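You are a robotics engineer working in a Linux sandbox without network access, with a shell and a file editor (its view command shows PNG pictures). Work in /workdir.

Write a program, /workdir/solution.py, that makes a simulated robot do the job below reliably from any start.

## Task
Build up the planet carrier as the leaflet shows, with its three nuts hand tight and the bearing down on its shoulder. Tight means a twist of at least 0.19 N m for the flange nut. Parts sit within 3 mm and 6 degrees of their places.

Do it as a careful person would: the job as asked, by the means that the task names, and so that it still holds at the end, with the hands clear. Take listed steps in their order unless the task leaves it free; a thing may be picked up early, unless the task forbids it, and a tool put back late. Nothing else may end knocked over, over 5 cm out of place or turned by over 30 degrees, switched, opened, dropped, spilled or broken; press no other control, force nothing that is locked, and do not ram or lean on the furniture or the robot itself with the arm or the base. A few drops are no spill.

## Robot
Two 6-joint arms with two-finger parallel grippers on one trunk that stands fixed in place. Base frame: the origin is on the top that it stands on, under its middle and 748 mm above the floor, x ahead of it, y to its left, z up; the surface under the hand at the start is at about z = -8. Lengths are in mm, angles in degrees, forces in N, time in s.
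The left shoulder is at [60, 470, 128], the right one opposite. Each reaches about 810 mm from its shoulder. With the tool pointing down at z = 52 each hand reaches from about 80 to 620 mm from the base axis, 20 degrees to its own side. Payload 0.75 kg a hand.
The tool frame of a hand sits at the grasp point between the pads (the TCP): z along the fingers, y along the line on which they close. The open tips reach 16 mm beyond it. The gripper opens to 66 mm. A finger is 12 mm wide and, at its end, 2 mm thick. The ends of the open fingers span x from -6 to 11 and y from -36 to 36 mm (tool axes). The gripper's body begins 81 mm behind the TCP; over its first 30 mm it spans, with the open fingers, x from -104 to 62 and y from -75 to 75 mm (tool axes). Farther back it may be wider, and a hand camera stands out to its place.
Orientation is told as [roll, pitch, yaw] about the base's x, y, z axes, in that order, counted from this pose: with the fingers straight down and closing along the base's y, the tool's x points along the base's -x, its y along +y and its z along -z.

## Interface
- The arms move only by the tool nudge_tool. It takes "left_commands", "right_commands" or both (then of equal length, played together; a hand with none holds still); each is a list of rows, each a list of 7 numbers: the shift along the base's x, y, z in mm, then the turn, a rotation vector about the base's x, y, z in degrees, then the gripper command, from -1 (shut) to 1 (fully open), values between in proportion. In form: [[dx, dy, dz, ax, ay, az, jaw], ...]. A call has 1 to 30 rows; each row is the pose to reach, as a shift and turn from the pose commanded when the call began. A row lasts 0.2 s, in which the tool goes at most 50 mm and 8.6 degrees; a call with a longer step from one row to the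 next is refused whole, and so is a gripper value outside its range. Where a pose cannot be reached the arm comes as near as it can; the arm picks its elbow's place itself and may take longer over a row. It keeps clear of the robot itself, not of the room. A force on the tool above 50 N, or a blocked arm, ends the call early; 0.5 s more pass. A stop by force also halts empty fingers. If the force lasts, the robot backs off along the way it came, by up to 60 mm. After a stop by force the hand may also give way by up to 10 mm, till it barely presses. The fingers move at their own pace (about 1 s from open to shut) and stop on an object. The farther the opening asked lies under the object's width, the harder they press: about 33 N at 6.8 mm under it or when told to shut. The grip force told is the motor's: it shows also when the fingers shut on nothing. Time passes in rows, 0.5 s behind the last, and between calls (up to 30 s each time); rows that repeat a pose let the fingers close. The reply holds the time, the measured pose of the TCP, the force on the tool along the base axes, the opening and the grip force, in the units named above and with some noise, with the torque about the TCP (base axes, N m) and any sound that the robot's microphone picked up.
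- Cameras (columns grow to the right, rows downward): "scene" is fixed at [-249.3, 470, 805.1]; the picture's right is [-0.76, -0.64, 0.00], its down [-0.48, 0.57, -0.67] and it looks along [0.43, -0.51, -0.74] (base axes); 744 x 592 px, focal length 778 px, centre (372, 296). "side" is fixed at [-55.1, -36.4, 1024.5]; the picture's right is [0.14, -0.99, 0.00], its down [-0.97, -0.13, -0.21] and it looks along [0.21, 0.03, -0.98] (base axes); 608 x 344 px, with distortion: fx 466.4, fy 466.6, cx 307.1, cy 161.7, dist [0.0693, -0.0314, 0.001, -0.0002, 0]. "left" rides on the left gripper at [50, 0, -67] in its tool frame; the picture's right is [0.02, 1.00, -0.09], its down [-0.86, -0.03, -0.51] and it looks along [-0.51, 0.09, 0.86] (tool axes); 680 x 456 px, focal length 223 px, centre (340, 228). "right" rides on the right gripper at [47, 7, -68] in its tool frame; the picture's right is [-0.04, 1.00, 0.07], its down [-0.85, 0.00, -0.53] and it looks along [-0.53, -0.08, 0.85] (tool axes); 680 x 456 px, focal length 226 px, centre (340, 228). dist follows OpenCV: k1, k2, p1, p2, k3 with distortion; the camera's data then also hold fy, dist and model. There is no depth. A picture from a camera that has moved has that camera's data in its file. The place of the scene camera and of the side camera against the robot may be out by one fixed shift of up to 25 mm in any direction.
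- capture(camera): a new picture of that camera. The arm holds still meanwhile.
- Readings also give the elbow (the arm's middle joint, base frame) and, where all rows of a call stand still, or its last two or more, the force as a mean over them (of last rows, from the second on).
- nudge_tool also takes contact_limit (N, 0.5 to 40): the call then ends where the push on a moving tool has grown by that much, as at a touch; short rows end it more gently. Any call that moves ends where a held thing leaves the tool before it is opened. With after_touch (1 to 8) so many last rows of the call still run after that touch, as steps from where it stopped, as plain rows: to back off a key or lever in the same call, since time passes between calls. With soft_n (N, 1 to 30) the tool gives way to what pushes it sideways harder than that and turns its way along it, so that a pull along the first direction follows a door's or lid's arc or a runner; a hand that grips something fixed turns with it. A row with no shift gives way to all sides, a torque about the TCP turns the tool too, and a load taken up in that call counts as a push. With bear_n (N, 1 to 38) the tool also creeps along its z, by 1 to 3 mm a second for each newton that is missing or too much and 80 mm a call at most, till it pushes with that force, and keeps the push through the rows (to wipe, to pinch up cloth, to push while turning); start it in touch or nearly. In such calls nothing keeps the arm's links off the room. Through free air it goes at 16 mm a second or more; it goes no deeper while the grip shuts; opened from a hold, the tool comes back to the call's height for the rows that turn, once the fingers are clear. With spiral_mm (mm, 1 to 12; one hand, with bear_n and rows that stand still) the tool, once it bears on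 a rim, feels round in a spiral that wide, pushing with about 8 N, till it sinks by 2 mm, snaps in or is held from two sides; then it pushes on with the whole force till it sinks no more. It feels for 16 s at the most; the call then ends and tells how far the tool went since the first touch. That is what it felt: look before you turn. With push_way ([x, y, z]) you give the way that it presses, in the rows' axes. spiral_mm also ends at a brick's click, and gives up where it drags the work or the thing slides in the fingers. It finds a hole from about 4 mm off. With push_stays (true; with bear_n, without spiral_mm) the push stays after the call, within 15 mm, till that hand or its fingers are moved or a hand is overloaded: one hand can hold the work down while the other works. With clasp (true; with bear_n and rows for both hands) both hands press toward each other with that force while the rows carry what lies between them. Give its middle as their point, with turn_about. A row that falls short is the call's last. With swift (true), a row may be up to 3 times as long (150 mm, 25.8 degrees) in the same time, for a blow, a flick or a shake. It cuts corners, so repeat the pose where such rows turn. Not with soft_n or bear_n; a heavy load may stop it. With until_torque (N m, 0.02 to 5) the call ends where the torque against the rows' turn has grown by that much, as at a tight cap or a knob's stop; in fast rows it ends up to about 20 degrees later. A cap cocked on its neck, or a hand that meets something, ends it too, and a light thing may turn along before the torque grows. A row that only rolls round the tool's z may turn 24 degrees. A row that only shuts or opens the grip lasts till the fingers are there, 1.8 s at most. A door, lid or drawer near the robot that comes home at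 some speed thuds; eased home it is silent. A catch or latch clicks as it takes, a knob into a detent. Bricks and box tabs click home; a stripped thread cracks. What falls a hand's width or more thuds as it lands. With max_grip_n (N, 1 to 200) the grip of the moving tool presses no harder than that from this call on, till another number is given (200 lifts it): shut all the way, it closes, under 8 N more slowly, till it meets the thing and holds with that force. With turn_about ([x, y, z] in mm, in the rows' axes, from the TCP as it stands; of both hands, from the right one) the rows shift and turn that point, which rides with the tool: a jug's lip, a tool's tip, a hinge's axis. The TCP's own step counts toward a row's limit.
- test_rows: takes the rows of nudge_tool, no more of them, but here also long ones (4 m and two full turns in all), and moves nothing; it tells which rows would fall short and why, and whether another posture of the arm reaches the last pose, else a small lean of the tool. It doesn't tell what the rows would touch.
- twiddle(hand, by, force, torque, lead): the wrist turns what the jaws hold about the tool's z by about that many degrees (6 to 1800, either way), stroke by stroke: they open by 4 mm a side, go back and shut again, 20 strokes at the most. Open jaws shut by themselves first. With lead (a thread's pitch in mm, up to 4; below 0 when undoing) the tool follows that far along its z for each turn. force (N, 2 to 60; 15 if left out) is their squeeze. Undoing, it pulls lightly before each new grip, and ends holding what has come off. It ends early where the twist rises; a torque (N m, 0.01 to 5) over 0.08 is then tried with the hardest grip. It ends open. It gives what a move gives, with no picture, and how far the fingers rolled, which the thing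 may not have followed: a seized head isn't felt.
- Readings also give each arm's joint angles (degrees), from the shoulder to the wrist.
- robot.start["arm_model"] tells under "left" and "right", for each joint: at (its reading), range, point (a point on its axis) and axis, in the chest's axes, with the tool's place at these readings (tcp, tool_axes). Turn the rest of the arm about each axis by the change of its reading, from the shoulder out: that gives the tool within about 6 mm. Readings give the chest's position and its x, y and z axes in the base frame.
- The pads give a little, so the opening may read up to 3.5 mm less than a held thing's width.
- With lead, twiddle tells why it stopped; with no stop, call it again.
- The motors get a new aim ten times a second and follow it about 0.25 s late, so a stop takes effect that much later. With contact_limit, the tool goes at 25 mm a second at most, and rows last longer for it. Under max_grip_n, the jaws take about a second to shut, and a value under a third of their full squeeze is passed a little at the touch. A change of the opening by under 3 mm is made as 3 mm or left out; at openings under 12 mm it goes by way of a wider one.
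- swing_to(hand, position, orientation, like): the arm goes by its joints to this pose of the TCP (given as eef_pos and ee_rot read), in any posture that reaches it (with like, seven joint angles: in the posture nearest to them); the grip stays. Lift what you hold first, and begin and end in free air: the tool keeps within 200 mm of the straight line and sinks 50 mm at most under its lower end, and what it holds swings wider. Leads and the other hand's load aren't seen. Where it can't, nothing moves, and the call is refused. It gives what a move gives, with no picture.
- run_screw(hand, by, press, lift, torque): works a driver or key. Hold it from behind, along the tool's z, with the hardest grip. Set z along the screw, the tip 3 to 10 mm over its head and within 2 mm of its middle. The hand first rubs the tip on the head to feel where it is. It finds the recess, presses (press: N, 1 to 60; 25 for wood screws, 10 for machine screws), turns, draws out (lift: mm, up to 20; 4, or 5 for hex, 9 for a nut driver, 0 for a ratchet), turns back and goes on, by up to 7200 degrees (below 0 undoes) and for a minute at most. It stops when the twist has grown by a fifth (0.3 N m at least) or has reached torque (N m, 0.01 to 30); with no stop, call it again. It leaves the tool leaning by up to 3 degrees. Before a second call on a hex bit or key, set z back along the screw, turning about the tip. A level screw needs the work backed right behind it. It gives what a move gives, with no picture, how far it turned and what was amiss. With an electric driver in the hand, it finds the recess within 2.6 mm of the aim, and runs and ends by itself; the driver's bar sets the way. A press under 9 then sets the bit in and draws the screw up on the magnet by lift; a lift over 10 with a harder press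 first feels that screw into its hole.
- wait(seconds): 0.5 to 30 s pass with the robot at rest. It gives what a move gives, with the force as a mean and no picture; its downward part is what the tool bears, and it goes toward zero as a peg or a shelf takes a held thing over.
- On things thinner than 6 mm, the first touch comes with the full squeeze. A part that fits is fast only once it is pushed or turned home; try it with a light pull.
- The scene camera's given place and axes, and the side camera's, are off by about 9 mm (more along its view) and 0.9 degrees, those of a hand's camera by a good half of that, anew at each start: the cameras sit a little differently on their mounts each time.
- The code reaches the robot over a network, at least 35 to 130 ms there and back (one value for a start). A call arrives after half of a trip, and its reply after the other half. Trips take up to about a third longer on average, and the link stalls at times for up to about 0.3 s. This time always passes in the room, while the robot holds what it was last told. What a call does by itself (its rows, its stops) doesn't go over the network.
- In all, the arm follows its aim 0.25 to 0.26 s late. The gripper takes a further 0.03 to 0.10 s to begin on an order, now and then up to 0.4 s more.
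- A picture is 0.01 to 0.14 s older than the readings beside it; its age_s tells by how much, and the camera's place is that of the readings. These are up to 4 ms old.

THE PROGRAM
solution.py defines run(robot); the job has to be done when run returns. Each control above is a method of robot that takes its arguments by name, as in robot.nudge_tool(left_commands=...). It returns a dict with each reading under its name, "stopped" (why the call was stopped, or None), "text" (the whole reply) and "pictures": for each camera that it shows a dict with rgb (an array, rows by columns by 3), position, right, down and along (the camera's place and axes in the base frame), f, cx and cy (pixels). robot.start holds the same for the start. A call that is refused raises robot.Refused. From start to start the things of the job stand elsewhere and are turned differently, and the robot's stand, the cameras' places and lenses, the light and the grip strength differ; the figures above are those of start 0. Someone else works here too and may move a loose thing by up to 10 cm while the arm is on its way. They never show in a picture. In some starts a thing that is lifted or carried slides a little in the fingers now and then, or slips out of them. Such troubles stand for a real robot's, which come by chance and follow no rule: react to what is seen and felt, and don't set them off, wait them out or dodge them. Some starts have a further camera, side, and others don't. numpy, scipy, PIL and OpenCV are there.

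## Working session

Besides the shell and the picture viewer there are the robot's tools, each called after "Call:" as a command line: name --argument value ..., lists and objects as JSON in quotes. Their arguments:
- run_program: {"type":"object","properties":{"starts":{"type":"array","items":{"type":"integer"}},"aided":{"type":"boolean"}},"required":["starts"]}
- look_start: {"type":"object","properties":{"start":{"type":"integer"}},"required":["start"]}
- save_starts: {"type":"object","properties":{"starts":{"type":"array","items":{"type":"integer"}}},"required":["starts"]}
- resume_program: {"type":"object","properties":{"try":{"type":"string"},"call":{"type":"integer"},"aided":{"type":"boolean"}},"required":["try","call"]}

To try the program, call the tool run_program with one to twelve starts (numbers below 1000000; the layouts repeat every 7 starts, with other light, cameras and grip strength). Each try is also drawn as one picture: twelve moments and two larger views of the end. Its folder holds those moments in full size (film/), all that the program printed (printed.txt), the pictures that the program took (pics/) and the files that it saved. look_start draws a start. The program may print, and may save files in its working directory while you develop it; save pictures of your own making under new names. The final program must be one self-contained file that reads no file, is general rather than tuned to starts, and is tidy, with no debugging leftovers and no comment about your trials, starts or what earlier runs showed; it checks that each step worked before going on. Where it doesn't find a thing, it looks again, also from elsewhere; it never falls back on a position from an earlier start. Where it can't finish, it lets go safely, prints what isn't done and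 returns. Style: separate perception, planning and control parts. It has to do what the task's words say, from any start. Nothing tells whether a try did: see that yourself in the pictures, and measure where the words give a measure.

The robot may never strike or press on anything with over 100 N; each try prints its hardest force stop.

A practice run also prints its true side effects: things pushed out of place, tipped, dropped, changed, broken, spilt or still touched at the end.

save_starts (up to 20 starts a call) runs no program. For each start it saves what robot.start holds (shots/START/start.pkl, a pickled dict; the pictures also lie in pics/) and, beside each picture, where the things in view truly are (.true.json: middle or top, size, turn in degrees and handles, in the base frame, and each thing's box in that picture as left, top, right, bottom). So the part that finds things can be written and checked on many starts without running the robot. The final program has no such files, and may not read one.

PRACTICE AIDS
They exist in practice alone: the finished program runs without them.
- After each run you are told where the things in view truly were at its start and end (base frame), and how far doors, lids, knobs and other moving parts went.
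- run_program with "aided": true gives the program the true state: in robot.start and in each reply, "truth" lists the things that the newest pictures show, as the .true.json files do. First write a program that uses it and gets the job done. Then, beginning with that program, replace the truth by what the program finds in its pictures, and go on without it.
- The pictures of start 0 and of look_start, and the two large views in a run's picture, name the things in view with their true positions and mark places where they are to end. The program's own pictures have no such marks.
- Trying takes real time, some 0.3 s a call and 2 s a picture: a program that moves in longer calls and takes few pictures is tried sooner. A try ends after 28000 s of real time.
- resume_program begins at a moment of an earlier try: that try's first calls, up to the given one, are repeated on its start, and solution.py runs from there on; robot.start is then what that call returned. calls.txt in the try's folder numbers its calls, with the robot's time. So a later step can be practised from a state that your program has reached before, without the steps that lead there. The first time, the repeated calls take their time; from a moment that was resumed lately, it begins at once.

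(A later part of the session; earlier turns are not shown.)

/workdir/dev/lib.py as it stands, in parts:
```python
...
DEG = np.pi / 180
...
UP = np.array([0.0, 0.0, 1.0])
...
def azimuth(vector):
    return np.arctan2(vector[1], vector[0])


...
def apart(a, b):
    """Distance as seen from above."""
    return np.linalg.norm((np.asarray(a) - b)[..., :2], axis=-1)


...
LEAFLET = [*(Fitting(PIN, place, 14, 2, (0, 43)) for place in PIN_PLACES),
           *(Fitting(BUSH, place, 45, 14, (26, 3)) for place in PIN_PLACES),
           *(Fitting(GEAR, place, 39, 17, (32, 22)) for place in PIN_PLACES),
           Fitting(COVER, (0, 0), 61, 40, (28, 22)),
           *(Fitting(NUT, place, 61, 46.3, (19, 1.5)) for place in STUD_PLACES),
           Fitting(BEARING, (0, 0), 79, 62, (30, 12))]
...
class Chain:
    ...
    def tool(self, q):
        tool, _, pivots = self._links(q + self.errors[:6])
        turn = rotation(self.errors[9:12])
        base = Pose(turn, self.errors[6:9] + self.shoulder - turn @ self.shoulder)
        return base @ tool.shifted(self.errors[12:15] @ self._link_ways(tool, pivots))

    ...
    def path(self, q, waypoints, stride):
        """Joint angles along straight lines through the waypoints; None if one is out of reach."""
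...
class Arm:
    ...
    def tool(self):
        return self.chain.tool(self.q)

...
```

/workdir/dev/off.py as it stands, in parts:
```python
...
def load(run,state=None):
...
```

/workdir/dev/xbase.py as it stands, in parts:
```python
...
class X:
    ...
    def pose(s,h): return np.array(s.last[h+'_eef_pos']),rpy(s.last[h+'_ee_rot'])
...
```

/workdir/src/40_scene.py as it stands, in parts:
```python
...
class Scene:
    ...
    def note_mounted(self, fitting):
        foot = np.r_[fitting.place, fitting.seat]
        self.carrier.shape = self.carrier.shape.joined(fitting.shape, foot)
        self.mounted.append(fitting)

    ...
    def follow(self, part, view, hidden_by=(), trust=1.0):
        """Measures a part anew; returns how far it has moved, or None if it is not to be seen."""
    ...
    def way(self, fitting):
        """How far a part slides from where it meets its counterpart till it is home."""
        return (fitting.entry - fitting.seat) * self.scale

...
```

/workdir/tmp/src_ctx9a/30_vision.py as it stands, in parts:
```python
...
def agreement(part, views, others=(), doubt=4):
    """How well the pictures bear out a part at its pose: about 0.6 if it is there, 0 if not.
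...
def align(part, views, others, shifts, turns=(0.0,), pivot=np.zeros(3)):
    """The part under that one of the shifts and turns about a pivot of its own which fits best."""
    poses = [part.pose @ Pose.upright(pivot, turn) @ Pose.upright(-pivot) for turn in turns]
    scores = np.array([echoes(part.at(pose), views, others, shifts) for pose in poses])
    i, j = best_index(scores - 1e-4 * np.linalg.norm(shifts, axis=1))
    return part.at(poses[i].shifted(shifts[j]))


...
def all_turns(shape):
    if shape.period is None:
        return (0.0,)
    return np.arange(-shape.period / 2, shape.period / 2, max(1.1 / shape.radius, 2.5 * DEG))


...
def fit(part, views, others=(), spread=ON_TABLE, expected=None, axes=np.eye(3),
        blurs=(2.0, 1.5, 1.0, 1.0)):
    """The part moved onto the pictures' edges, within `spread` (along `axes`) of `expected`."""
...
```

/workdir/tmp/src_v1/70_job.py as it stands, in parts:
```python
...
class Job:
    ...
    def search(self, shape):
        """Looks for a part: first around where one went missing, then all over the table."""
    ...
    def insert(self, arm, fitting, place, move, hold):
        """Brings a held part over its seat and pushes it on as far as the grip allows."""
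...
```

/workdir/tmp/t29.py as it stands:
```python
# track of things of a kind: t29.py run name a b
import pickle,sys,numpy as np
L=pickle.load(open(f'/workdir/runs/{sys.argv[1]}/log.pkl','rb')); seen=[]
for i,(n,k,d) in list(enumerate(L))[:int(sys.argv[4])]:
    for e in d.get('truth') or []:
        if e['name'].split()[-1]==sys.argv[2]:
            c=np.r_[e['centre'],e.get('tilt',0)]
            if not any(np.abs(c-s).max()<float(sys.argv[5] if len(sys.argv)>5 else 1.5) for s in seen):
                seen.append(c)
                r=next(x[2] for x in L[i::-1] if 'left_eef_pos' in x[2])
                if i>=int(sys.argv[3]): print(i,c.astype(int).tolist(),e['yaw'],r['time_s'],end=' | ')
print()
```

```bash
cd /workdir && grep -n -B24 -A14 "FAILURE 756" runs/032_start65/dbg.txt | cut -c1-210; python3 tmp/t29.py 032_start65 gear 735 770 0.5 | cut -c1-1500; python3 tmp/t29.py 032_start65 bush 735 770 0.5 | cut -c1-600;  python3 tmp/t29.py 032_start65 pin 735 770 0.5 | cut -c1-600; for k in 36 66 68; do grep -h "first\|twists\|steady\|MOUNTED nut" runs/032_start$k/dbg.txt | cut -c1-40 | sed 's/   first //; s/   twists//' | tr '\n' ' ' | cut -c1-1300; echo; done; ls runs/032_start65/ov | grep "^07[456]"
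```

```text
261-on_seat bush -1.8 0.68 0.0
262-follow carrier [-0.07 -0.12  0.16] 0.1 0.71 0.71
263-on_seat bush -2.01 0.7 0.1
264-MOUNTED bush 703
265-TAKE 705 left gear [234.05 157.89  -6.78] [ 60.   8. 111.   2.  63.  -8.]
266-follow gear [-0.49  0.27  1.72] 0.1 0.74 0.74
267-follow gear [-0.33  0.08 -0.13] 0.0 0.69 0.69
268-shut [ 0.69 -0.51  0.19] -0.5246200390334366
269-follow gear [ 0.26  0.1  -0.41] -0.1 0.63 0.63
270-hold gear [-0.07 -0.07  0.27] [0.03 0.03 0.05] 0.69 0.69
271-follow carrier [ 0.39 -0.01  0.11] -0.2 0.79 0.79
272-hold gear [ 0.19 -0.02 -0.2 ] [0.02 0.   0.05] 0.71 0.71
273-follow carrier [-0.01  0.07 -0.28] 0.1 0.78 0.78
274-above 741 [0.12 0.15 1.78] [ 67.  39.  65.   1.  78. -15.]
275-entered [-0.15 -0.45 -2.04] 6.800000000000001
276-  press [-0.3 -0.6 -2.6] 3.8 5.3 49.2
277-  press [-0.3 -0.6 -2.7] 2.8 6.5 49.2
278-  press [-0.  -0.1 -5.7] 6.2 9.8 49.2
279-  press [-0.1 -0.1 -5.9] 5.2 13.4 49.2
280-pressed 8.0
281-follow carrier [ 0.12 -0.02  0.01] 0.1 0.74 0.74
282-on_seat gear 12.99 0.28 0.2
283-follow carrier [-0.19 -0.01  0.38] -0.2 0.75 0.75
284-on_seat gear 13.25 0.3 0.2
285:FAILURE 756 the gear is not on its seat
286-refresh carrier [ 0.02  0.44 -0.24] 3 0.67
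287-on_seat gear 12.39 0.39 0.4
288-scan gear [([242.0, -29.0, 65.0], 90, -8, 0.13), ([177.0, -2.0, 79.0], 90, -72, 0.11), ([242.0, -29.0, 63.0], 90, -7, 0.09), ([240.0, -39.0, 75.0], 90, 176, 0.09)]
289-  scan 11 took 16 7 3
290-scan gear [([451.0, -67.0, 20.0], 90, -79, 0.28), ([444.0, -69.0, 20.0], 90, 102, 0.27), ([446.0, -68.0, 20.0], 90, -79, 0.27), ([434.0, -34.0, 20.0], 90, 90, 0.22)]
291-  scan 12 took 45 36 4
292-scan gear []
293-  scan 13 took 0 1 0
294-scan gear [([30.0, 53.0, 20.0], 90, -119, 0.26), ([31.0, 54.0, 20.0], 90, 59, 0.25), ([30.0, 54.0, 20.0], 90, 59, 0.24), ([27.0, 55.0, 20.0], 90, -116, 0.24)]
295-  scan 14 took 90 77 12
296-scan gear [([37.0, -50.0, 20.0], 90, 126, 0.22), ([405.0, 110.0, 20.0], 90, 101, 0.21), ([405.0, 19.0, 20.0], 90, 90, 0.2), ([381.0, 20.0, 20.0], 90, -79, 0.2)]
297-  scan 15 took 80 77 12
298-scan gear []
299-  scan 16 took 0 1 1
735 [259, -13, 55, 0] -83.0 983.3 | 737 [258, -13, 51, 0] -82.0 984.7 | 738 [259, -14, 50, 0] -82.0 985.7 | 739 [259, -13, 48, 0] -82.0 986.7 | 740 [259, -13, 46, 0] -82.0 987.7 | 741 [259, -13, 45, 0] -82.0 988.8 | 742 [260, -14, 43, 0] -82.0 989.8 | 743 [260, -14, 43, 1] -82.0 990.8 | 744 [259, -13, 41, 0] -82.0 991.8 | 746 [259, -13, 41, 1] -83.0 993.9 | 747 [259, -14, 41, 2] -83.0 994.9 | 748 [259, -14, 38, 6] -84.0 995.9 | 750 [259, -14, 35, 6] -84.0 998.1 | 


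0.23  [0.16 0.07 0.08 0.07] 0.26  [0.18 0.13 0.07 0.09] 0.24  [0.16 0.12 0.09 0.09] 0.24  [0.19 0.09 0.15 0.12] 0.25  [0.22 0.13 0.11 0.14] 0.29  [0.19 0.14 0.11 0.07] steady 46.2881642805644 [  90.   12.  13 0.22  [0.17 0.13 0.09 0.11] 0.37  [0.19 0.15 0.14 0.14] 0.46  [0.25 0.2  0.18 0.22] 0.51  [0.46 0.38 0.38 0.37] MOUNTED nut 1205 0.26  [0.15 0.13 0.12 0.12] 0.28  [0.15 0.14 0.12 0.13] 0.25  [0.18 0.14 0.12 0.14] 0.26  [0.17 0.1  0.12 0.04] 0.24  [0.16 0.11 0.14 0.07] 0.28  [0.16 0.14 0.11 0.1 ] steady 36.61322292889094 [ 41.  28. 106. 0.34  [0.2  0.15 0.18 0.12] 0.39  [0.26 0.18 0.2  0.14] 0.46  [0.28 0.2  0.17 0.18] 0.42  [0.41 0.39 0.36 0.35] MOUNTED nut 1468 0.22  [0.13 0.1  0.13 0.07] 0.2  [0.12 0.12 0.13 0.1 ] 0.22  [0.13 0.13 0.1  0.07] 0.23  [0.11 0.08 0.08 0.05] 0.01  [0.07 0.09 0.01 0.  ] 0.23  [0.09 0.1  0.08 0.05] steady 45.207252099211956 [ 51.  19. 123 0.26  [0.2  0.13 0.07 0.1 ] 0.36  [0.21 0.16 0.13 0.11] 0.37  [0.34 0.33 0.25 0.15] 0.39  [0.29 0.2  0.19 0.14] 0.47  [0.35 0.19 0.16 0.14] 0.49  [0.31 0.22 0.18 0.16] MOUNTED nut 1795 

0.24  [0.23 0.19 0.19 0.18] 0.3  [0.24 0.21 0.25 0.17] 0.33  [0.26 0.21 0.21 0.22] 0.41  [0.27 0.24 0.23 0.18] 0.49  [0.36 0.27 0.28 0.24] MOUNTED nut 915 0.32  [0.22 0.21 0.12 0.16] 0.35  [0.25 0.24 0.19 0.15] 0.42  [0.31 0.27 0.19 0.2 ] 0.46  [0.33 0.23 0.23 0.15] 0.44  [0.33 0.23 0.2  0.15] 0.4  [0.27 0.19 0.2  0.16] steady 30.517261529318304 [ 49.  26. 110 0.26  [0.26 0.16 0.23 0.17] 0.32  [0.18 0.26 0.25 0.24] 0.34  [0.26 0.23 0.2  0.25] 0.36  [0.28 0.23 0.22 0.19] 0.4  [0.32 0.28 0.25 0.19] 0.42  [0.26 0.27 0.23 0.19] MOUNTED nut 1205 0.24  [0.18 0.15 0.16 0.12] 0.29  [0.18 0.18 0.2  0.16] 0.34  [0.2  0.23 0.2  0.18] 0.42  [0.2  0.24 0.18 0.15] 0.38  [0.26 0.26 0.2  0.18] 0.3  [0.28 0.28 0.22 0.24] steady 38.83325766041261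 [  93.   17.  1 0.32  [0.24 0.22 0.22 0.2 ] 0.34  [0.24 0.26 0.28 0.2 ] 0.4  [0.24 0.24 0.24 0.2 ] 0.62  [0.38 0.28 0.26 0.18] 0.57  [0.38 0.3  0.28 0.24] MOUNTED nut 1458 

0.35  [0.26 0.24 0.16 0.14] 0.45  [0.32 0.26 0.22 0.21] 0.5  [0.33 0.32 0.24 0.23] MOUNTED nut 1051 0.45  [0.29 0.26 0.25 0.21] 0.52  [0.4  0.33 0.26 0.22] MOUNTED nut 1217 0.42  [0.41 0.27 0.25 0.21] MOUNTED nut 1423 

0753_follow.jpg
0753_seat.jpg
0756_follow.jpg
0756_seat.jpg
0765_seat.jpg
```

```bash
cd /workdir && python3 - <<'E'
import pickle,glob,re
from collections import Counter
C=Counter()
for f in glob.glob('runs/03[12]*/log.pkl'):
    for n,k,d in pickle.load(open(f,'rb')):
        for l in str(d.get('text','')).split('\n'):
            if re.search('sound|crack|thud|click',l): C[re.sub(r'[\d.]+','',l)[:80]]+=1
print(C)
E
sed -n 150,232p src/30_vision.py; cat > tmp/t56.py <<'E'
import sys; sys.path.insert(0,'dev')
from off import *
def test(run,ids,nm):
    L,ch,S,mk=load(run); S.parts=S.parts[:1]
    for f in LEAFLET[:nm]: S.note_mounted(f)
    V=[mk(i) for i in ids]; f=LEAFLET[nm]
    S.follow(S.carrier,V[0],[S.seated(f)],2.0); S.follow(S.carrier,V[0],[S.seated(f)],2.0)
    seated=S.seated(f); way=S.way(f)
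    p0=align(seated,V,S.parts,np.outer(np.arange(-2,way+4,.5),UP),all_turns(f.shape))
    out=[]
    for sl,bl in (((.15,.2),None),((1.,4),None),((1.5,6),(4,3,3,2,2,1.5,1,1))):
        p=fit(p0,V,S.parts,np.r_[sl[0],sl[0],3,sl[1]*DEG,sl[1]*DEG,.1],**({'blurs':bl} if bl else {}))
        out.append('%.2f t%.1f a%d off%.1f pr%.1f'%(agreement(p,V,S.parts),p.pose.tilt/DEG,azimuth(p.pose.R[:,2])/DEG,apart(p.pose.p,seated.pose.p),p.pose.p[2]-seated.pose.p[2]))
    print(run,ids,' | '.join(out),'toolyaw',round(V[0].tool.yaw/DEG))
    return L,mk
L,mk=test('032_start65',[753],6); test('032_start65',[756],6)
ids=[i for i in mk.all if 756<i<780][:6]; test('032_start65',ids[:3],6); test('032_start65',ids[3:],6)
test('027_start52',[459],4); test('029_start63',[314],1); test('029_start63',[317],1)
E
python3 tmp/t56.py
```

```text
Counter()
        x, y = origin[0] + pitch * np.arange(size[0]), origin[1] + pitch * np.arange(size[1])
        steep = np.add.outer(y * y, x * x) < (1.2 * origin[2]) ** 2
        valid = np.float32(cv2.warpPerspective(self.free, warp, size, flags=flags) * steep)
        return edge_field(plane) * valid[..., None], valid


# ==================================================================================================
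# Perception: finding and measuring parts
# ==================================================================================================

ON_TABLE = np.array([30.0, 30.0, 0.3, 0.1 * DEG, 0.1 * DEG, 1.0])


def agreement(part, views, others=(), doubt=4):
    """How well the pictures bear out a part at its pose: about 0.6 if it is there, 0 if not.

    `doubt` is a number of edge points that count against it from the outset.
    """
    values = np.concatenate([view.evidence(part, others) for view in views] + [[]])
    return values.sum() / (len(values) + doubt)


def echoes(part, views, others, shifts, doubt=4):
    """Like `agreement`, but coarser and quick, for each of the shifts."""
    scores, count = np.zeros(len(shifts)), doubt
    for view in views:
        points, normals = view.edges_of(part, others)
        if len(points) >= 8:
            field = view.glimpse(points, shifts).reshape(len(shifts), -1)
            scores += field @ np.float32(doubled(normals)).ravel()
            count += len(points)
    return scores / count


def align(part, views, others, shifts, turns=(0.0,), pivot=np.zeros(3)):
    """The part under that one of the shifts and turns about a pivot of its own which fits best."""
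    poses = [part.pose @ Pose.upright(pivot, turn) @ Pose.upright(-pivot) for turn in turns]
    scores = np.array([echoes(part.at(pose), views, others, shifts) for pose in poses])
    i, j = best_index(scores - 1e-4 * np.linalg.norm(shifts, axis=1))
    return part.at(poses[i].shifted(shifts[j]))


def level_shifts(reach, pitch=1.0):
    steps = np.arange(-reach, reach + pitch / 2, pitch)
    return box_points(steps, steps, [0])


def all_turns(shape):
    if shape.period is None:
        return (0.0,)
    return np.arange(-shape.period / 2, shape.period / 2, max(1.1 / shape.radius, 2.5 * DEG))


def all_tilts(shape):
    """Turns that tip a shape every way that it may lie, and whether it needs a prop for that."""
    step = np.clip(4.5 / np.hypot(shape.radius, shape.height / 2) / DEG, 5, 15)
    propped = [tilt for tilt in np.arange(0, max(shape.rests.values()), step)
               if min(abs(tilt - rest) for rest in shape.rests) > step / 2]
    for tilt in list(shape.rests) + propped:
        count = 1 + int(360 * np.sin(tilt * DEG) / step)
        for way in np.arange(count) * 2 * np.pi / count:
            yield rotation(heading(way) * tilt * DEG), tilt in propped


def fit(part, views, others=(), spread=ON_TABLE, expected=None, axes=np.eye(3),
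        blurs=(2.0, 1.5, 1.0, 1.0)):
    """The part moved onto the pictures' edges, within `spread` (along `axes`) of `expected`."""
    expected = expected or part.pose
    basis = np.kron(np.eye(2), axes)
    prior = basis @ np.diag(np.asarray(spread) ** -2.0) @ basis.T
    for blur in blurs:
        normal, right = prior.copy(), prior @ part.pose.step_to(expected)
        for view in views:
            matched = view.match(part, others, blur)
            if matched:
                points, gradient, offset, weight = matched
                rows = np.c_[gradient, np.cross(points - part.pose.p, gradient)]
                normal += rows.T @ (rows * weight[:, None])
                right += rows.T @ (offset * weight)
        part = part.at(part.pose.stepped(np.linalg.solve(normal, right)))
    return part


032_start65 [753] 0.29 t0.2 a-36 off0.2 pr12.5 | 0.32 t2.3 a-57 off0.9 pr11.6 | 0.70 t6.1 a-72 off1.3 pr13.9 toolyaw 101
032_start65 [756] 0.30 t0.2 a-69 off0.2 pr13.3 | 0.66 t5.0 a-82 off0.2 pr12.5 | 0.73 t5.9 a-69 off1.6 pr14.4 toolyaw 100
032_start65 [759, 761, 763] 0.18 t0.1 a164 off0.1 pr11.8 | 0.17 t4.4 a128 off1.5 pr11.6 | 0.24 t7.0 a144 off2.7 pr10.9 toolyaw -58
032_start65 [765, 767, 769] 0.18 t0.1 a171 off0.1 pr11.8 | 0.22 t5.4 a104 off2.2 pr11.7 | 0.25 t8.3 a133 off3.0 pr11.8 toolyaw -57
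027_start52 [459] 0.39 t0.1 a172 off0.1 pr33.5 | 0.41 t2.0 a0 off1.0 pr33.3 | 0.79 t16.5 a-90 off2.5 pr22.2 toolyaw 83
029_start63 [314] 0.57 t0.1 a130 off0.1 pr9.3 | 0.61 t0.6 a123 off0.6 pr10.3 | 0.63 t0.3 a-19 off1.7 pr11.0 toolyaw 110
029_start63 [317] 0.14 t0.1 a-140 off0.1 pr-4.8 | 0.09 t2.0 a-66 off0.4 pr-6.7 | 0.27 t2.4 a113 off0.4 pr-6.6 toolyaw 110
```

View /workdir/runs/032_start65/ov/0756_seat.jpg

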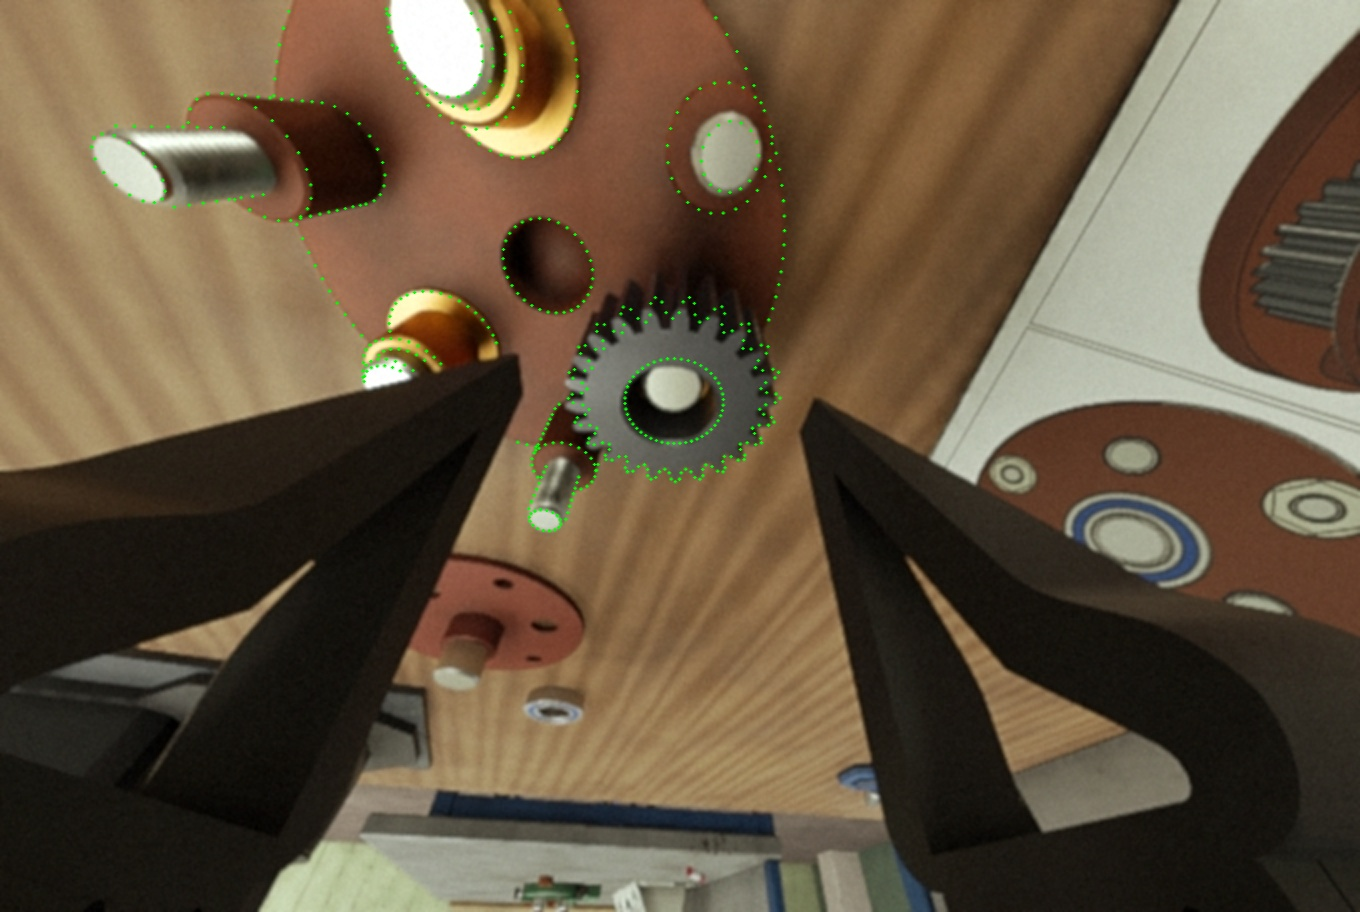

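```bash
cd /workdir && ls src dev && wc -l src/* && diff -r tmp/src_ctx9a src
```

```text
dev:
__pycache__
build.sh
data.py
dev.py
drop.py
e1.py
e2.py
e3.py
e4.py
ed.py
force2.py
job.py
lib.py
m1.py
m2.py
m3.py
m4.py
m5.py
m6.py
m7.py
m8.py
mont.py
names.py
off.py
pk.py
pull.py
res.py
rim.py
turn.py
v0.py
xbase.py
xkin.py

src:
00_head.py
10_shapes.py
20_kin.py
30_vision.py
40_scene.py
50_plan.py
60_arm.py
70_job.py
   121 src/00_head.py
   277 src/10_shapes.py
   150 src/20_kin.py
   275 src/30_vision.py
   361 src/40_scene.py
   459 src/50_plan.py
   347 src/60_arm.py
   460 src/70_job.py
  2450 total
diff -r tmp/src_ctx9a/40_scene.py src/40_scene.py
118c118,119
<         self.lost_at = None
---
>         self.lost_at = None  # where a part last left the hand
>         self.first_yaw = None  # the carrier's turn before the work began
diff -r tmp/src_ctx9a/60_arm.py src/60_arm.py
172,173c172,173
<     def roll(self, angle, pace, drop=0.0, rest=0, **options):
<         """Turns the last joint, by `pace` a row, while the tool sinks; then rests for some rows."""
---
>     def roll(self, angle, pace, drop=0.0, **options):
>         """Turns the last joint, by `pace` a row, while the tool sinks by `drop`."""
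177c177
<         self._send(np.vstack([aims] + [aims[-1]] * rest), **options)
---
>         self._send(aims, **options)
182a183,191
> 
>     def steady_twist(self):
>         """The mean of some readings of the twist, taken while the arm holds still."""
>         twists = []
>         for _ in range(4):
>             self._send([self.aim])
>             twists.append(self.twist)
>         P('   twists', np.round(twists, 2))  #dev
>         return np.mean(twists)
diff -r tmp/src_ctx9a/70_job.py src/70_job.py
22a23
>         scene.first_yaw = scene.carrier.pose.yaw
118c119
< SNUG, TIGHT, WELL_TIGHT = 0.1, 0.205, 0.29  # N m
---
> SNUG, TIGHT, WELL_TIGHT = 0.1, 0.21, 0.27  # N m
137a139,140
>         if self.shape is BEARING and not again:
>             self._turn_back()
402,404c405,408
<             arm.roll(arm.clockwise * 2.5 * DEG, 3 * DEG, rest=2)
<             twist = max(twist, arm.twist)
<             P(' tighten', round(arm.q[5] / DEG, 1), arm.tool.p.round(1), arm.lift, round(arm.twist, 2), 0, arm.opening)  #dev
---
>             arm.roll(arm.clockwise * 2.5 * DEG, 3 * DEG)
>             P('   first', round(arm.twist, 2))  #dev
>             twist = max(twist, arm.steady_twist())
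>             P(' tighten', round(arm.q[5] / DEG, 1), arm.tool.p.round(1), arm.lift, round(twist, 3), 0, arm.opening)  #dev
409a414,430
> 
>     def _turn_back(self):
>         """Takes the bearing's seat and undoes what the carrier has turned along with the nuts."""
>         angle = wrap(self.scene.first_yaw - self.scene.carrier.pose.yaw, CARRIER.period)
>         if abs(angle) < 15 * DEG:
>             return
>         P('TURN BACK', self.arm.robot.n, angle / DEG); print('turn back', round(angle / DEG))  #dev
>         self._stand_over(self.seated)
>         arm = self.arm
>         self._watch_carrier(arm.look(), self.seated, 1.0)
>         grip = pinching(self.seated.point(BEARING.pinch), arm.tool.yaw + np.pi, 0.0, PAD_ON_AXIS)
>         if arm.descend(grip, PAD_ON_AXIS, 0.9):
>             arm.set_opening(0.0)
>             arm.roll(-arm.clockwise * angle, 3 * DEG)
>             self.hands.let_go()
>         arm.rise(30.0)
>         self._watch_carrier(arm.look(), self.seated, 1.0)
```

```bash
cd /workdir && cat src/70_job.py
```

```text
# ==================================================================================================
# The job: looking about
# ==================================================================================================

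class Lookout:
    """Moves the hands' cameras about to learn, and to keep up with, where everything is."""

    def __init__(self, hands):
        self.hands, self.scene, self.planner = hands, hands.scene, hands.planner

    def get_bearings(self):
        """Calibrates both arms on the carrier and finds the kit."""
        scene, overview = self.scene, []
        scene.reset()
        self.hands.draw_back()
        views = [self._find_carrier()]
        for chain in scene.chains:
            self._calibrate(chain, views)
            overview += self._survey(chain, self._own_half(chain))
        for shape, count in KIT.items():
            scene.parts += scene.detect(shape, overview, count)
        scene.adjust(views + overview, (2, 1.5, 1, 1))
        scene.first_yaw = scene.carrier.pose.yaw
        dev_bearings(self, views, overview)  #dev

    def _find_carrier(self):
        places = [(200, 0), (130, 60), (270, 80), (200, 200)]
        for (x, y), chain in itertools.product(places, self.scene.chains):
            pose = self.planner.viewpoint(chain, np.r_[x, y * np.sign(chain.shoulder[1])], 175.0)
            for view in self._views(chain, self.planner.first_safe(chain, [pose])):
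                if self.scene.discover_carrier(view):
                    return view
        raise Failure("the carrier is not to be seen")

    def _calibrate(self, chain, views):
        known = len(views)
        for view in self._views(chain, self.planner.calibration_poses(chain)):
            if self.scene.register(view):
                views.append(view)
                self.scene.adjust(views, (1.5,))
        self.scene.adjust(views, (3, 2, 1.5, 1))
        P('calibrated', len(views) - known, max(map(self.scene.misfit, views)), np.abs(chain.errors / chain.ERROR_SPREAD).max())  #dev
        if len(views) < known + 5 or max(map(self.scene.misfit, views)) > 1.5:
            raise Failure("the views of the carrier don't agree")

    @staticmethod
    def _own_half(chain):
        return np.multiply([(270, 110), (170, 110), (50, 120), (50, 230), (160, 230), (260, 230),
                            (260, 350), (250, 440), (170, 350), (80, 320)],
                           (1, np.sign(chain.shoulder[1])))

    def _nearest_first(self, place):
        return sorted(self.scene.chains, key=lambda chain: apart(chain.shoulder, place))

    def _views(self, chain, poses):
        for pose in poses:
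            with contextlib.suppress(NoWay):
                yield self.hands.travel(chain, pose, WIDE_OPEN).look()

    def _survey(self, chain, targets, turn=0, lowest=130):
        return list(self._views(chain, self.planner.survey_poses(chain, targets, turn, lowest)))

    def look_at(self, place, chain=None):
        """Close views of a place from three sides."""
        chain = chain or self._nearest_first(place)[0]
        around = place[:2] + three(62.0, azimuth(place - chain.shoulder) / DEG + 60)
        return self._survey(chain, around, lowest=102)

    def take_stock(self, place, chain=None):
        """Measures the parts around a place anew, and forgets those that are gone."""
        scene, views = self.scene, self.look_at(place, chain)
        for part in scene.refresh(views):
            P('gone', part.shape.name, part.pose.p)  #dev
            if part is scene.carrier:
                part.pose = self._search(part.shape, part.pose.p).pose
            else:
                scene.parts.remove(part)
        return views

    def find_missing(self):
        for shape in self.scene.missing():
            self.scene.parts.append(self._search(shape, self.scene.lost_at))

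    def _search(self, shape, lost_at):
        for suspect in self._suspects(shape, lost_at):
            place = np.r_[suspect.middle[:2], self.scene.table]
            views = self.look_at(place)
            found = self.scene.scan(shape, views, [place], FOUND)
            if found:
                P('FOUND', self.hands.arm.robot.n, shape.name, found[0].middle, round(found[0].pose.tilt / DEG)); dev_found(self, found[0], views)  #dev
                return found[0]
        raise Stuck("a %s is nowhere to be seen" % shape.name)

    def _suspects(self, shape, lost_at):
        """What may be a missing part: first near where it was lost, then in ever wider looks."""
        scene, rounds = self.scene, []
        chains = self._nearest_first(scene.carrier.pose.p if lost_at is None else lost_at)
        if lost_at is not None:
            views = self.look_at(lost_at)
            yield from scene.scan(shape, views, scene.tiles([lost_at], 85), SUSPECTED)[:2]
            rounds.append((chains[0], ring(75, 0, 6, lost_at[:2])[0], 0))
        for turn, chain in itertools.product((0, 50), chains):
            rounds.append((chain, np.vstack([[(100, 0), (280, 0)], self._own_half(chain)]), turn))
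        for chain, targets, turn in rounds:
            views = self._survey(chain, targets, turn)
            yield from scene.scan(shape, views, scene.tiles(targets, 130), SUSPECTED)[:3]


# ==================================================================================================
# The job: mounting
# ==================================================================================================

LIGHT_TOUCH = 5.0  # N on a part's rim that don't tip it in the grip
GRIP_HOLDS = 12.0  # N along the fingers that a part takes without sliding
HOLDS_DOWN = 17.0  # N under which the carrier does not turn along with a nut
FIRM_PUSH = 35.0
WELL_ON = 5.0  # the depth from which a part, if drawn back, would take its counterpart along
THREAD_PITCH = 1.3
SNUG, TIGHT, WELL_TIGHT = 0.1, 0.21, 0.27  # N m


class Fitter:
    """Mounts one part of the leaflet on its seat."""

    def __init__(self, lookout, fitting):
        self.lookout, self.hands = lookout, lookout.hands
        self.scene, self.planner = lookout.scene, lookout.planner
        self.fitting, self.shape = fitting, fitting.shape

    @property
    def arm(self):
        return self.hands.arm

    @property
    def seated(self):
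        return self.scene.seated(self.fitting)

    def mount(self, again):
        if self.shape is BEARING and not again:
            self._turn_back()
        if not (again and self._recover()):
            move = self._prepare()
            self.hands.take(move)
            self._insert(move.release)
        if self.shape is NUT:
            self._screw_down()
        if not self.arm.asked_opening:
            self.hands.let_go()
            self.arm.rise((self.shape.height - self.shape.pinch[2]) * self.scene.scale + 22)
        self._press_home()
        self.scene.note_mounted(self.fitting)

    def _recover(self):
        """Looks how things stand after a failure; True if the part is on its seat all the same."""
        if not (self.arm or self.hands.helper):
            return False
        scene, trouble_at = self.scene, (self.arm or self.hands.helper).tool.p
        self.hands.get_free()
        self.lookout.take_stock(trouble_at)
        seat = self.seated.pose.p
        if self.shape not in scene.missing() or apart(scene.lost_at, seat) > 90:
            return False
        found = scene.on_seat(self.fitting, self.lookout.look_at(seat), SURELY_SEEN)
        if found:
            self._stand_over(found[0])
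        return bool(found)

    def _stand_over(self, part, reach=None):
        chain, tool = reach or self.planner.plan_reach(part)
        self.hands.travel(chain, tool.shifted(UP * (part.height + 15)), opening_for(part.width))
        self.arm.confirm_aim()

    def _prepare(self):
        """Rights and shifts parts as far as needed; returns the move that brings one to the seat.

        The cover hides the carrier from the hand that brings it, so that hand measures it first.
        """
        measured = self.shape is not COVER
        for _ in range(9):
            self.lookout.find_missing()
            move, mounts = self._next_move()
            if mounts and measured:
                return move
            if mounts:
                self.lookout.take_stock(self.seated.pose.p, move.chain)
                measured = True
                continue
            P('HELP', move.width, move.opening, told_angles(move.part.pose @ move.grip), told_angles(move.release)); print(self.arm.robot.n, 'help', move.part.shape.name, round(move.part.pose.tilt / DEG))  #dev
            self.hands.take(move)
            with self.planner.trying(move.release):
                self.hands.put_down(move.release)
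        raise Failure("a %s does not come to stand" % self.shape.name)

    def _next_move(self):
        """The move to make, and whether it mounts a part.

        Parts that have gone astray come first; if the wanted ones are hemmed in, room is made.
        """
        wanted = self.scene.loose(self.shape)
        for parts in (self.scene.astray(), wanted, self.scene.neighbours(wanted)):
            move = self.planner.plan_mounting(parts, self.seated)
            if move:
                return move, True
            for part in parts:
                move = self.planner.plan_rescue(part, self.seated)
                if move:
                    return move, False
        raise Stuck("no hand can bring a %s to its seat" % self.shape.name)

    def _watch_carrier(self, view, hidden_by, trust):
        """Measures the carrier anew, unless the cover is over it."""
        if self.shape is COVER:
            return
        if self.scene.follow(self.scene.carrier, view, [hidden_by], trust) is None:
            raise Failure("the carrier has moved")

    def _insert(self, release):
        """Brings the held part onto its counterpart, aiming anew as long as it stays on the rim."""
        hands, arm, way = self.hands, self.arm, self.scene.way(self.fitting)

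        def over_entry(height, aside=(0, 0)):
            return holding(hands.load, self.seated.pose.shifted((*aside, way + height)), release)

        def look(trust):
            view = hands.check_load()
            self._watch_carrier(view, hands.held, trust)

        hands.travel(arm.chain, over_entry(HOVER)).confirm_aim()
        for attempt, aside in enumerate([(0, 0), (0, 0)] + three(1.3, 0)):
            look(1.0)
            arm.descend(over_entry(12.0), hands.load.pose.p, 2.0)
            look(0.5)
            depth = self._push_on(over_entry(0.0, aside), 0.8 - attempt)
            if self._is_on(depth):
                hands.load = None
                return
            P('RETRY'); print(arm.robot.n, 'retry', self.shape.name, round(depth, 1))  #dev
            arm.rise(depth + 25)
        self.planner.failed.append(release)
        raise Failure("the %s does not go on" % self.shape.name)

    def _push_on(self, entry, past_rim):
        """Lowers the held part and pushes as hard as the grip allows; returns how deep it went.

        One that stops short of the depth `past_rim` is not pushed, lest it tip in the fingers.
        """
        arm, foot, is_nut = self.arm, self.hands.load.pose.p, self.shape is NUT
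        arm.tare()
        if arm.descend(entry.shifted(UP * 2.0), foot, 0.6):
            arm.tare()
            P('above', arm.robot.n, arm.miss(entry, foot), (arm.q / DEG).round())  #dev
            if is_nut or arm.descend(entry.shifted(UP * -1.8), foot, 3.0, LIGHT_TOUCH):
                arm.descend(entry.shifted(UP * -3.0), foot, 3.0)
        depth = -arm.miss(entry, foot)[2]
        P('entered', arm.miss(entry, foot), arm.lift - arm.unloaded)  #dev
        if is_nut or depth > past_rim:
            left = self.scene.way(self.fitting) - depth
            depth += arm.press(foot, left + 1.0, LIGHT_TOUCH if is_nut else GRIP_HOLDS)
        arm.relax()
        P('pressed', round(depth, 1))  #dev
        return depth

    def _is_on(self, felt_depth):
        """Whether the held part has gone on, by what the arm felt and the camera sees together."""
        view, held = self.arm.look(), self.hands.held
        if felt_depth > WELL_ON:
            self.hands.load = None  # not to be put back, whatever the view shows
        self._watch_carrier(view, held, 0.5)
        found = self.scene.on_seat(self.fitting, [view], SEEN)
        seen_depth = self.scene.way(self.fitting) - found[1] if found else 0.0
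        return felt_depth + seen_depth > WELL_ON

    def _inspect(self):
        """The part on the seat, and how far it stands proud."""
        view = self.arm.look()
        if self.shape is NUT:
            self.scene.follow_turn(self.seated, view)
        self._watch_carrier(view, self.seated, 1.0)
        found = self.scene.on_seat(self.fitting, [view], SEEN)
        if found is None:
            raise Failure("the %s is not on its seat" % self.shape.name)
        return found

    def _press_home(self):
        """Presses on the part with the fingertips if it stands proud; on the bearing always."""
        opening, face = self.fitting.face
        part, proud = self._inspect()
        if proud < (3.0 if self.shape is NUT else 1.8) and self.shape is not BEARING:
            return
        if self.arm.tool.tilt < 175 * DEG:
            self._stand_over(part)
            part, proud = self._inspect()
        arm = self.arm
        for _ in range(3):
            P('TAMP', proud); print('tamp', part.shape.name, round(proud, 1))  #dev
            touch = pinching(part.point(UP * face) + 5 * UP, arm.tool.yaw + np.pi)
            arm.set_opening(opening * part.scale)
            arm.tare()
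            if arm.descend(touch.shifted(UP * 3), PAD, 0.6):
                arm.tare()
            arm.press(PAD, proud + 9, FIRM_PUSH)
            P('tamped', arm.miss(touch, PAD))  #dev
            arm.relax()
            arm.rise(part.height - face * part.scale + proud + 20)
            arm.set_opening(opening_for(part.width))
            part, proud = self._inspect()
            if proud < 2.5:
                return
        raise Failure("the %s does not go home" % self.shape.name)

    def _screw_down(self):
        """Runs the nut down its stud, stroke by stroke, and tightens it."""
        arm, scale = self.arm, self.scene.scale
        proud = self._regrip(PAD_ON_AXIS) if arm.asked_opening else 10.0
        first, last = self.planner.roll_range(arm.chain, arm.q, 30 * scale)[::arm.clockwise]
        P('range', first / DEG, last / DEG)  #dev
        for _ in range(30):
            snug = self._stroke(last - arm.aim[5], proud < 3.2)
            P('stroke', arm.robot.n, round(arm.q[5] / DEG), arm.lift, arm.twist, arm.opening)  #dev
            around = arm.tool
            arm.set_opening(35.5 * scale)
            arm.descend(around.shifted(UP * arm.miss(around, PAD)[2]), PAD_ON_AXIS, 2.0)
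            flats = ((arm.q[5] - first) * arm.clockwise + 3 * DEG) // NUT.period
            if snug:
                flats = min(flats, 1) * ((last - arm.q[5]) * arm.clockwise < 40 * DEG)
            if flats:
                arm.roll_back(flats * NUT.period)
            proud = self._regrip(PAD if snug else PAD_ON_AXIS)
            if snug and self._tighten():
                return
        raise Failure("a nut does not get tight")

    def _stroke(self, angle, is_near_seat):
        """Turns the nut on; True if it gets snug.

        Near the seat the hand goes slowly and leans on the nut, lest the carrier spin along.
        """
        arm, snug = self.arm, False
        if is_near_seat:
            arm.press(PAD_ON_AXIS, 3.0, GRIP_HOLDS)
        pace = (7 if is_near_seat else 22) * DEG
        count = 1 + int(abs(angle) / (8 * pace))
        drop = THREAD_PITCH * self.scene.scale * abs(angle) / (2 * np.pi)
        for _ in range(count):
            arm.roll(angle / count, pace, drop / count, until_torque=SNUG)
            snug = bool(arm.stopped) or arm.twist > SNUG
            P('  turn', round(arm.q[5] / DEG), arm.lift, arm.twist)  #dev
            if snug:
                break
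        if is_near_seat or snug:
            arm.relax()
        return snug

    def _regrip(self, pad):
        """Takes the nut on its stud by its flats; returns how far it still stands proud."""
        arm = self.arm
        for _ in range(4):
            nut, proud = self._inspect()
            yaw = arm.tool.yaw + np.pi + wrap(nut.pose.yaw - arm.tool.yaw, NUT.period)
            goals = [pinching(nut.point(NUT.pinch + 0.5 * UP), yaw + flats * NUT.period, 0.0, pad)
                     for flats in (0, 1, -1)]
            goal = min(goals, key=lambda goal: arm.chain.solve(goal, arm.q) is None)
            arm.descend(goal, pad, 0.9)
            arm.tare()
            arm.set_opening(0.0)
            P('regrip', arm.miss(goal, pad), goal.step_to(arm.tool)[3:] / DEG, arm.opening)  #dev
            if self.hands.holds(nut.width):
                return proud
            arm.set_opening(opening_for(nut.width))
            arm.rise(6.0)
        raise Failure("the fingers don't get hold of a nut")

    def _tighten(self):
        """Tightens the nut; False if it turns out not to be snug yet."""
        twist = self._twist()
        if SNUG < twist < WELL_TIGHT:  # the carrier turns along
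            self._tighten_with_both_hands()
        return twist > SNUG

    def _tighten_with_both_hands(self):
        hands = self.hands
        hands.let_go()
        self.arm.rise(25.0)
        nut, _ = self._inspect()
        press, reach = self.planner.plan_steadying(nut)
        hands.park()
        hands.hold_down(*press)
        self._stand_over(nut, reach)
        self._regrip(PAD)
        twist = self._twist()
        hands.let_go()
        nut, _ = self._inspect()
        hands.get_free()
        self._stand_over(nut)
        if twist < TIGHT:
            raise Failure("a nut does not get tight")

    def _twist(self):
        """Turns the nut on in small steps, leaning on it; returns the greatest twist."""
        arm = self.arm
        on_flats, twist = arm.opening, 0.0
        for step in range(6):
            if step % 3 == 0:
                arm.press(PAD, 4.0, HOLDS_DOWN + 2 * step)
            arm.roll(arm.clockwise * 2.5 * DEG, 3 * DEG)
            P('   first', round(arm.twist, 2))  #dev
            twist = max(twist, arm.steady_twist())
            P(' tighten', round(arm.q[5] / DEG, 1), arm.tool.p.round(1), arm.lift, round(twist, 3), 0, arm.opening)  #dev
            if twist > WELL_TIGHT or arm.opening > on_flats + 0.9:
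                break
        arm.relax()
        print('twist', round(twist, 2))  #dev
        return twist

    def _turn_back(self):
        """Takes the bearing's seat and undoes what the carrier has turned along with the nuts."""
        angle = wrap(self.scene.first_yaw - self.scene.carrier.pose.yaw, CARRIER.period)
        if abs(angle) < 15 * DEG:
            return
        P('TURN BACK', self.arm.robot.n, angle / DEG); print('turn back', round(angle / DEG))  #dev
        self._stand_over(self.seated)
        arm = self.arm
        self._watch_carrier(arm.look(), self.seated, 1.0)
        grip = pinching(self.seated.point(BEARING.pinch), arm.tool.yaw + np.pi, 0.0, PAD_ON_AXIS)
        if arm.descend(grip, PAD_ON_AXIS, 0.9):
            arm.set_opening(0.0)
            arm.roll(-arm.clockwise * angle, 3 * DEG)
            self.hands.let_go()
        arm.rise(30.0)
        self._watch_carrier(arm.look(), self.seated, 1.0)


def persist(step, attempts):
    """Tries a step again and again; it is told whether it has failed before."""
    for attempt in range(attempts):
        try:
            return step(attempt > 0)
        except (Failure, np.linalg.LinAlgError) as failure:
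            P('FAILURE', LOG and len(LOG) - 1, failure); print(len(LOG) - 1, str(failure)[:70])  #dev
            trouble = failure
    raise Stuck(trouble)


def run(robot):
    arms = [Arm(robot, hand) for hand in HANDS]
    scene = Scene(arm.chain for arm in arms)
    hands = Hands(arms, scene, Planner(scene))
    lookout = Lookout(hands)
    try:
        persist(lambda again: lookout.get_bearings(), 3)
        for fitting in LEAFLET:
            persist(Fitter(lookout, fitting).mount, 12)
        print("The carrier is built up.")
    except Stuck as reason:
        left = ", ".join(fitting.shape.name for fitting in LEAFLET[len(scene.mounted):])
        print("Stopped, because %s. Not mounted: %s." % (reason, left))
    try:
        persist(lambda again: (hands.get_free(), hands.park()), 4)
    except Stuck as reason:
        print("The hand could not be taken clear, because %s." % reason)
```

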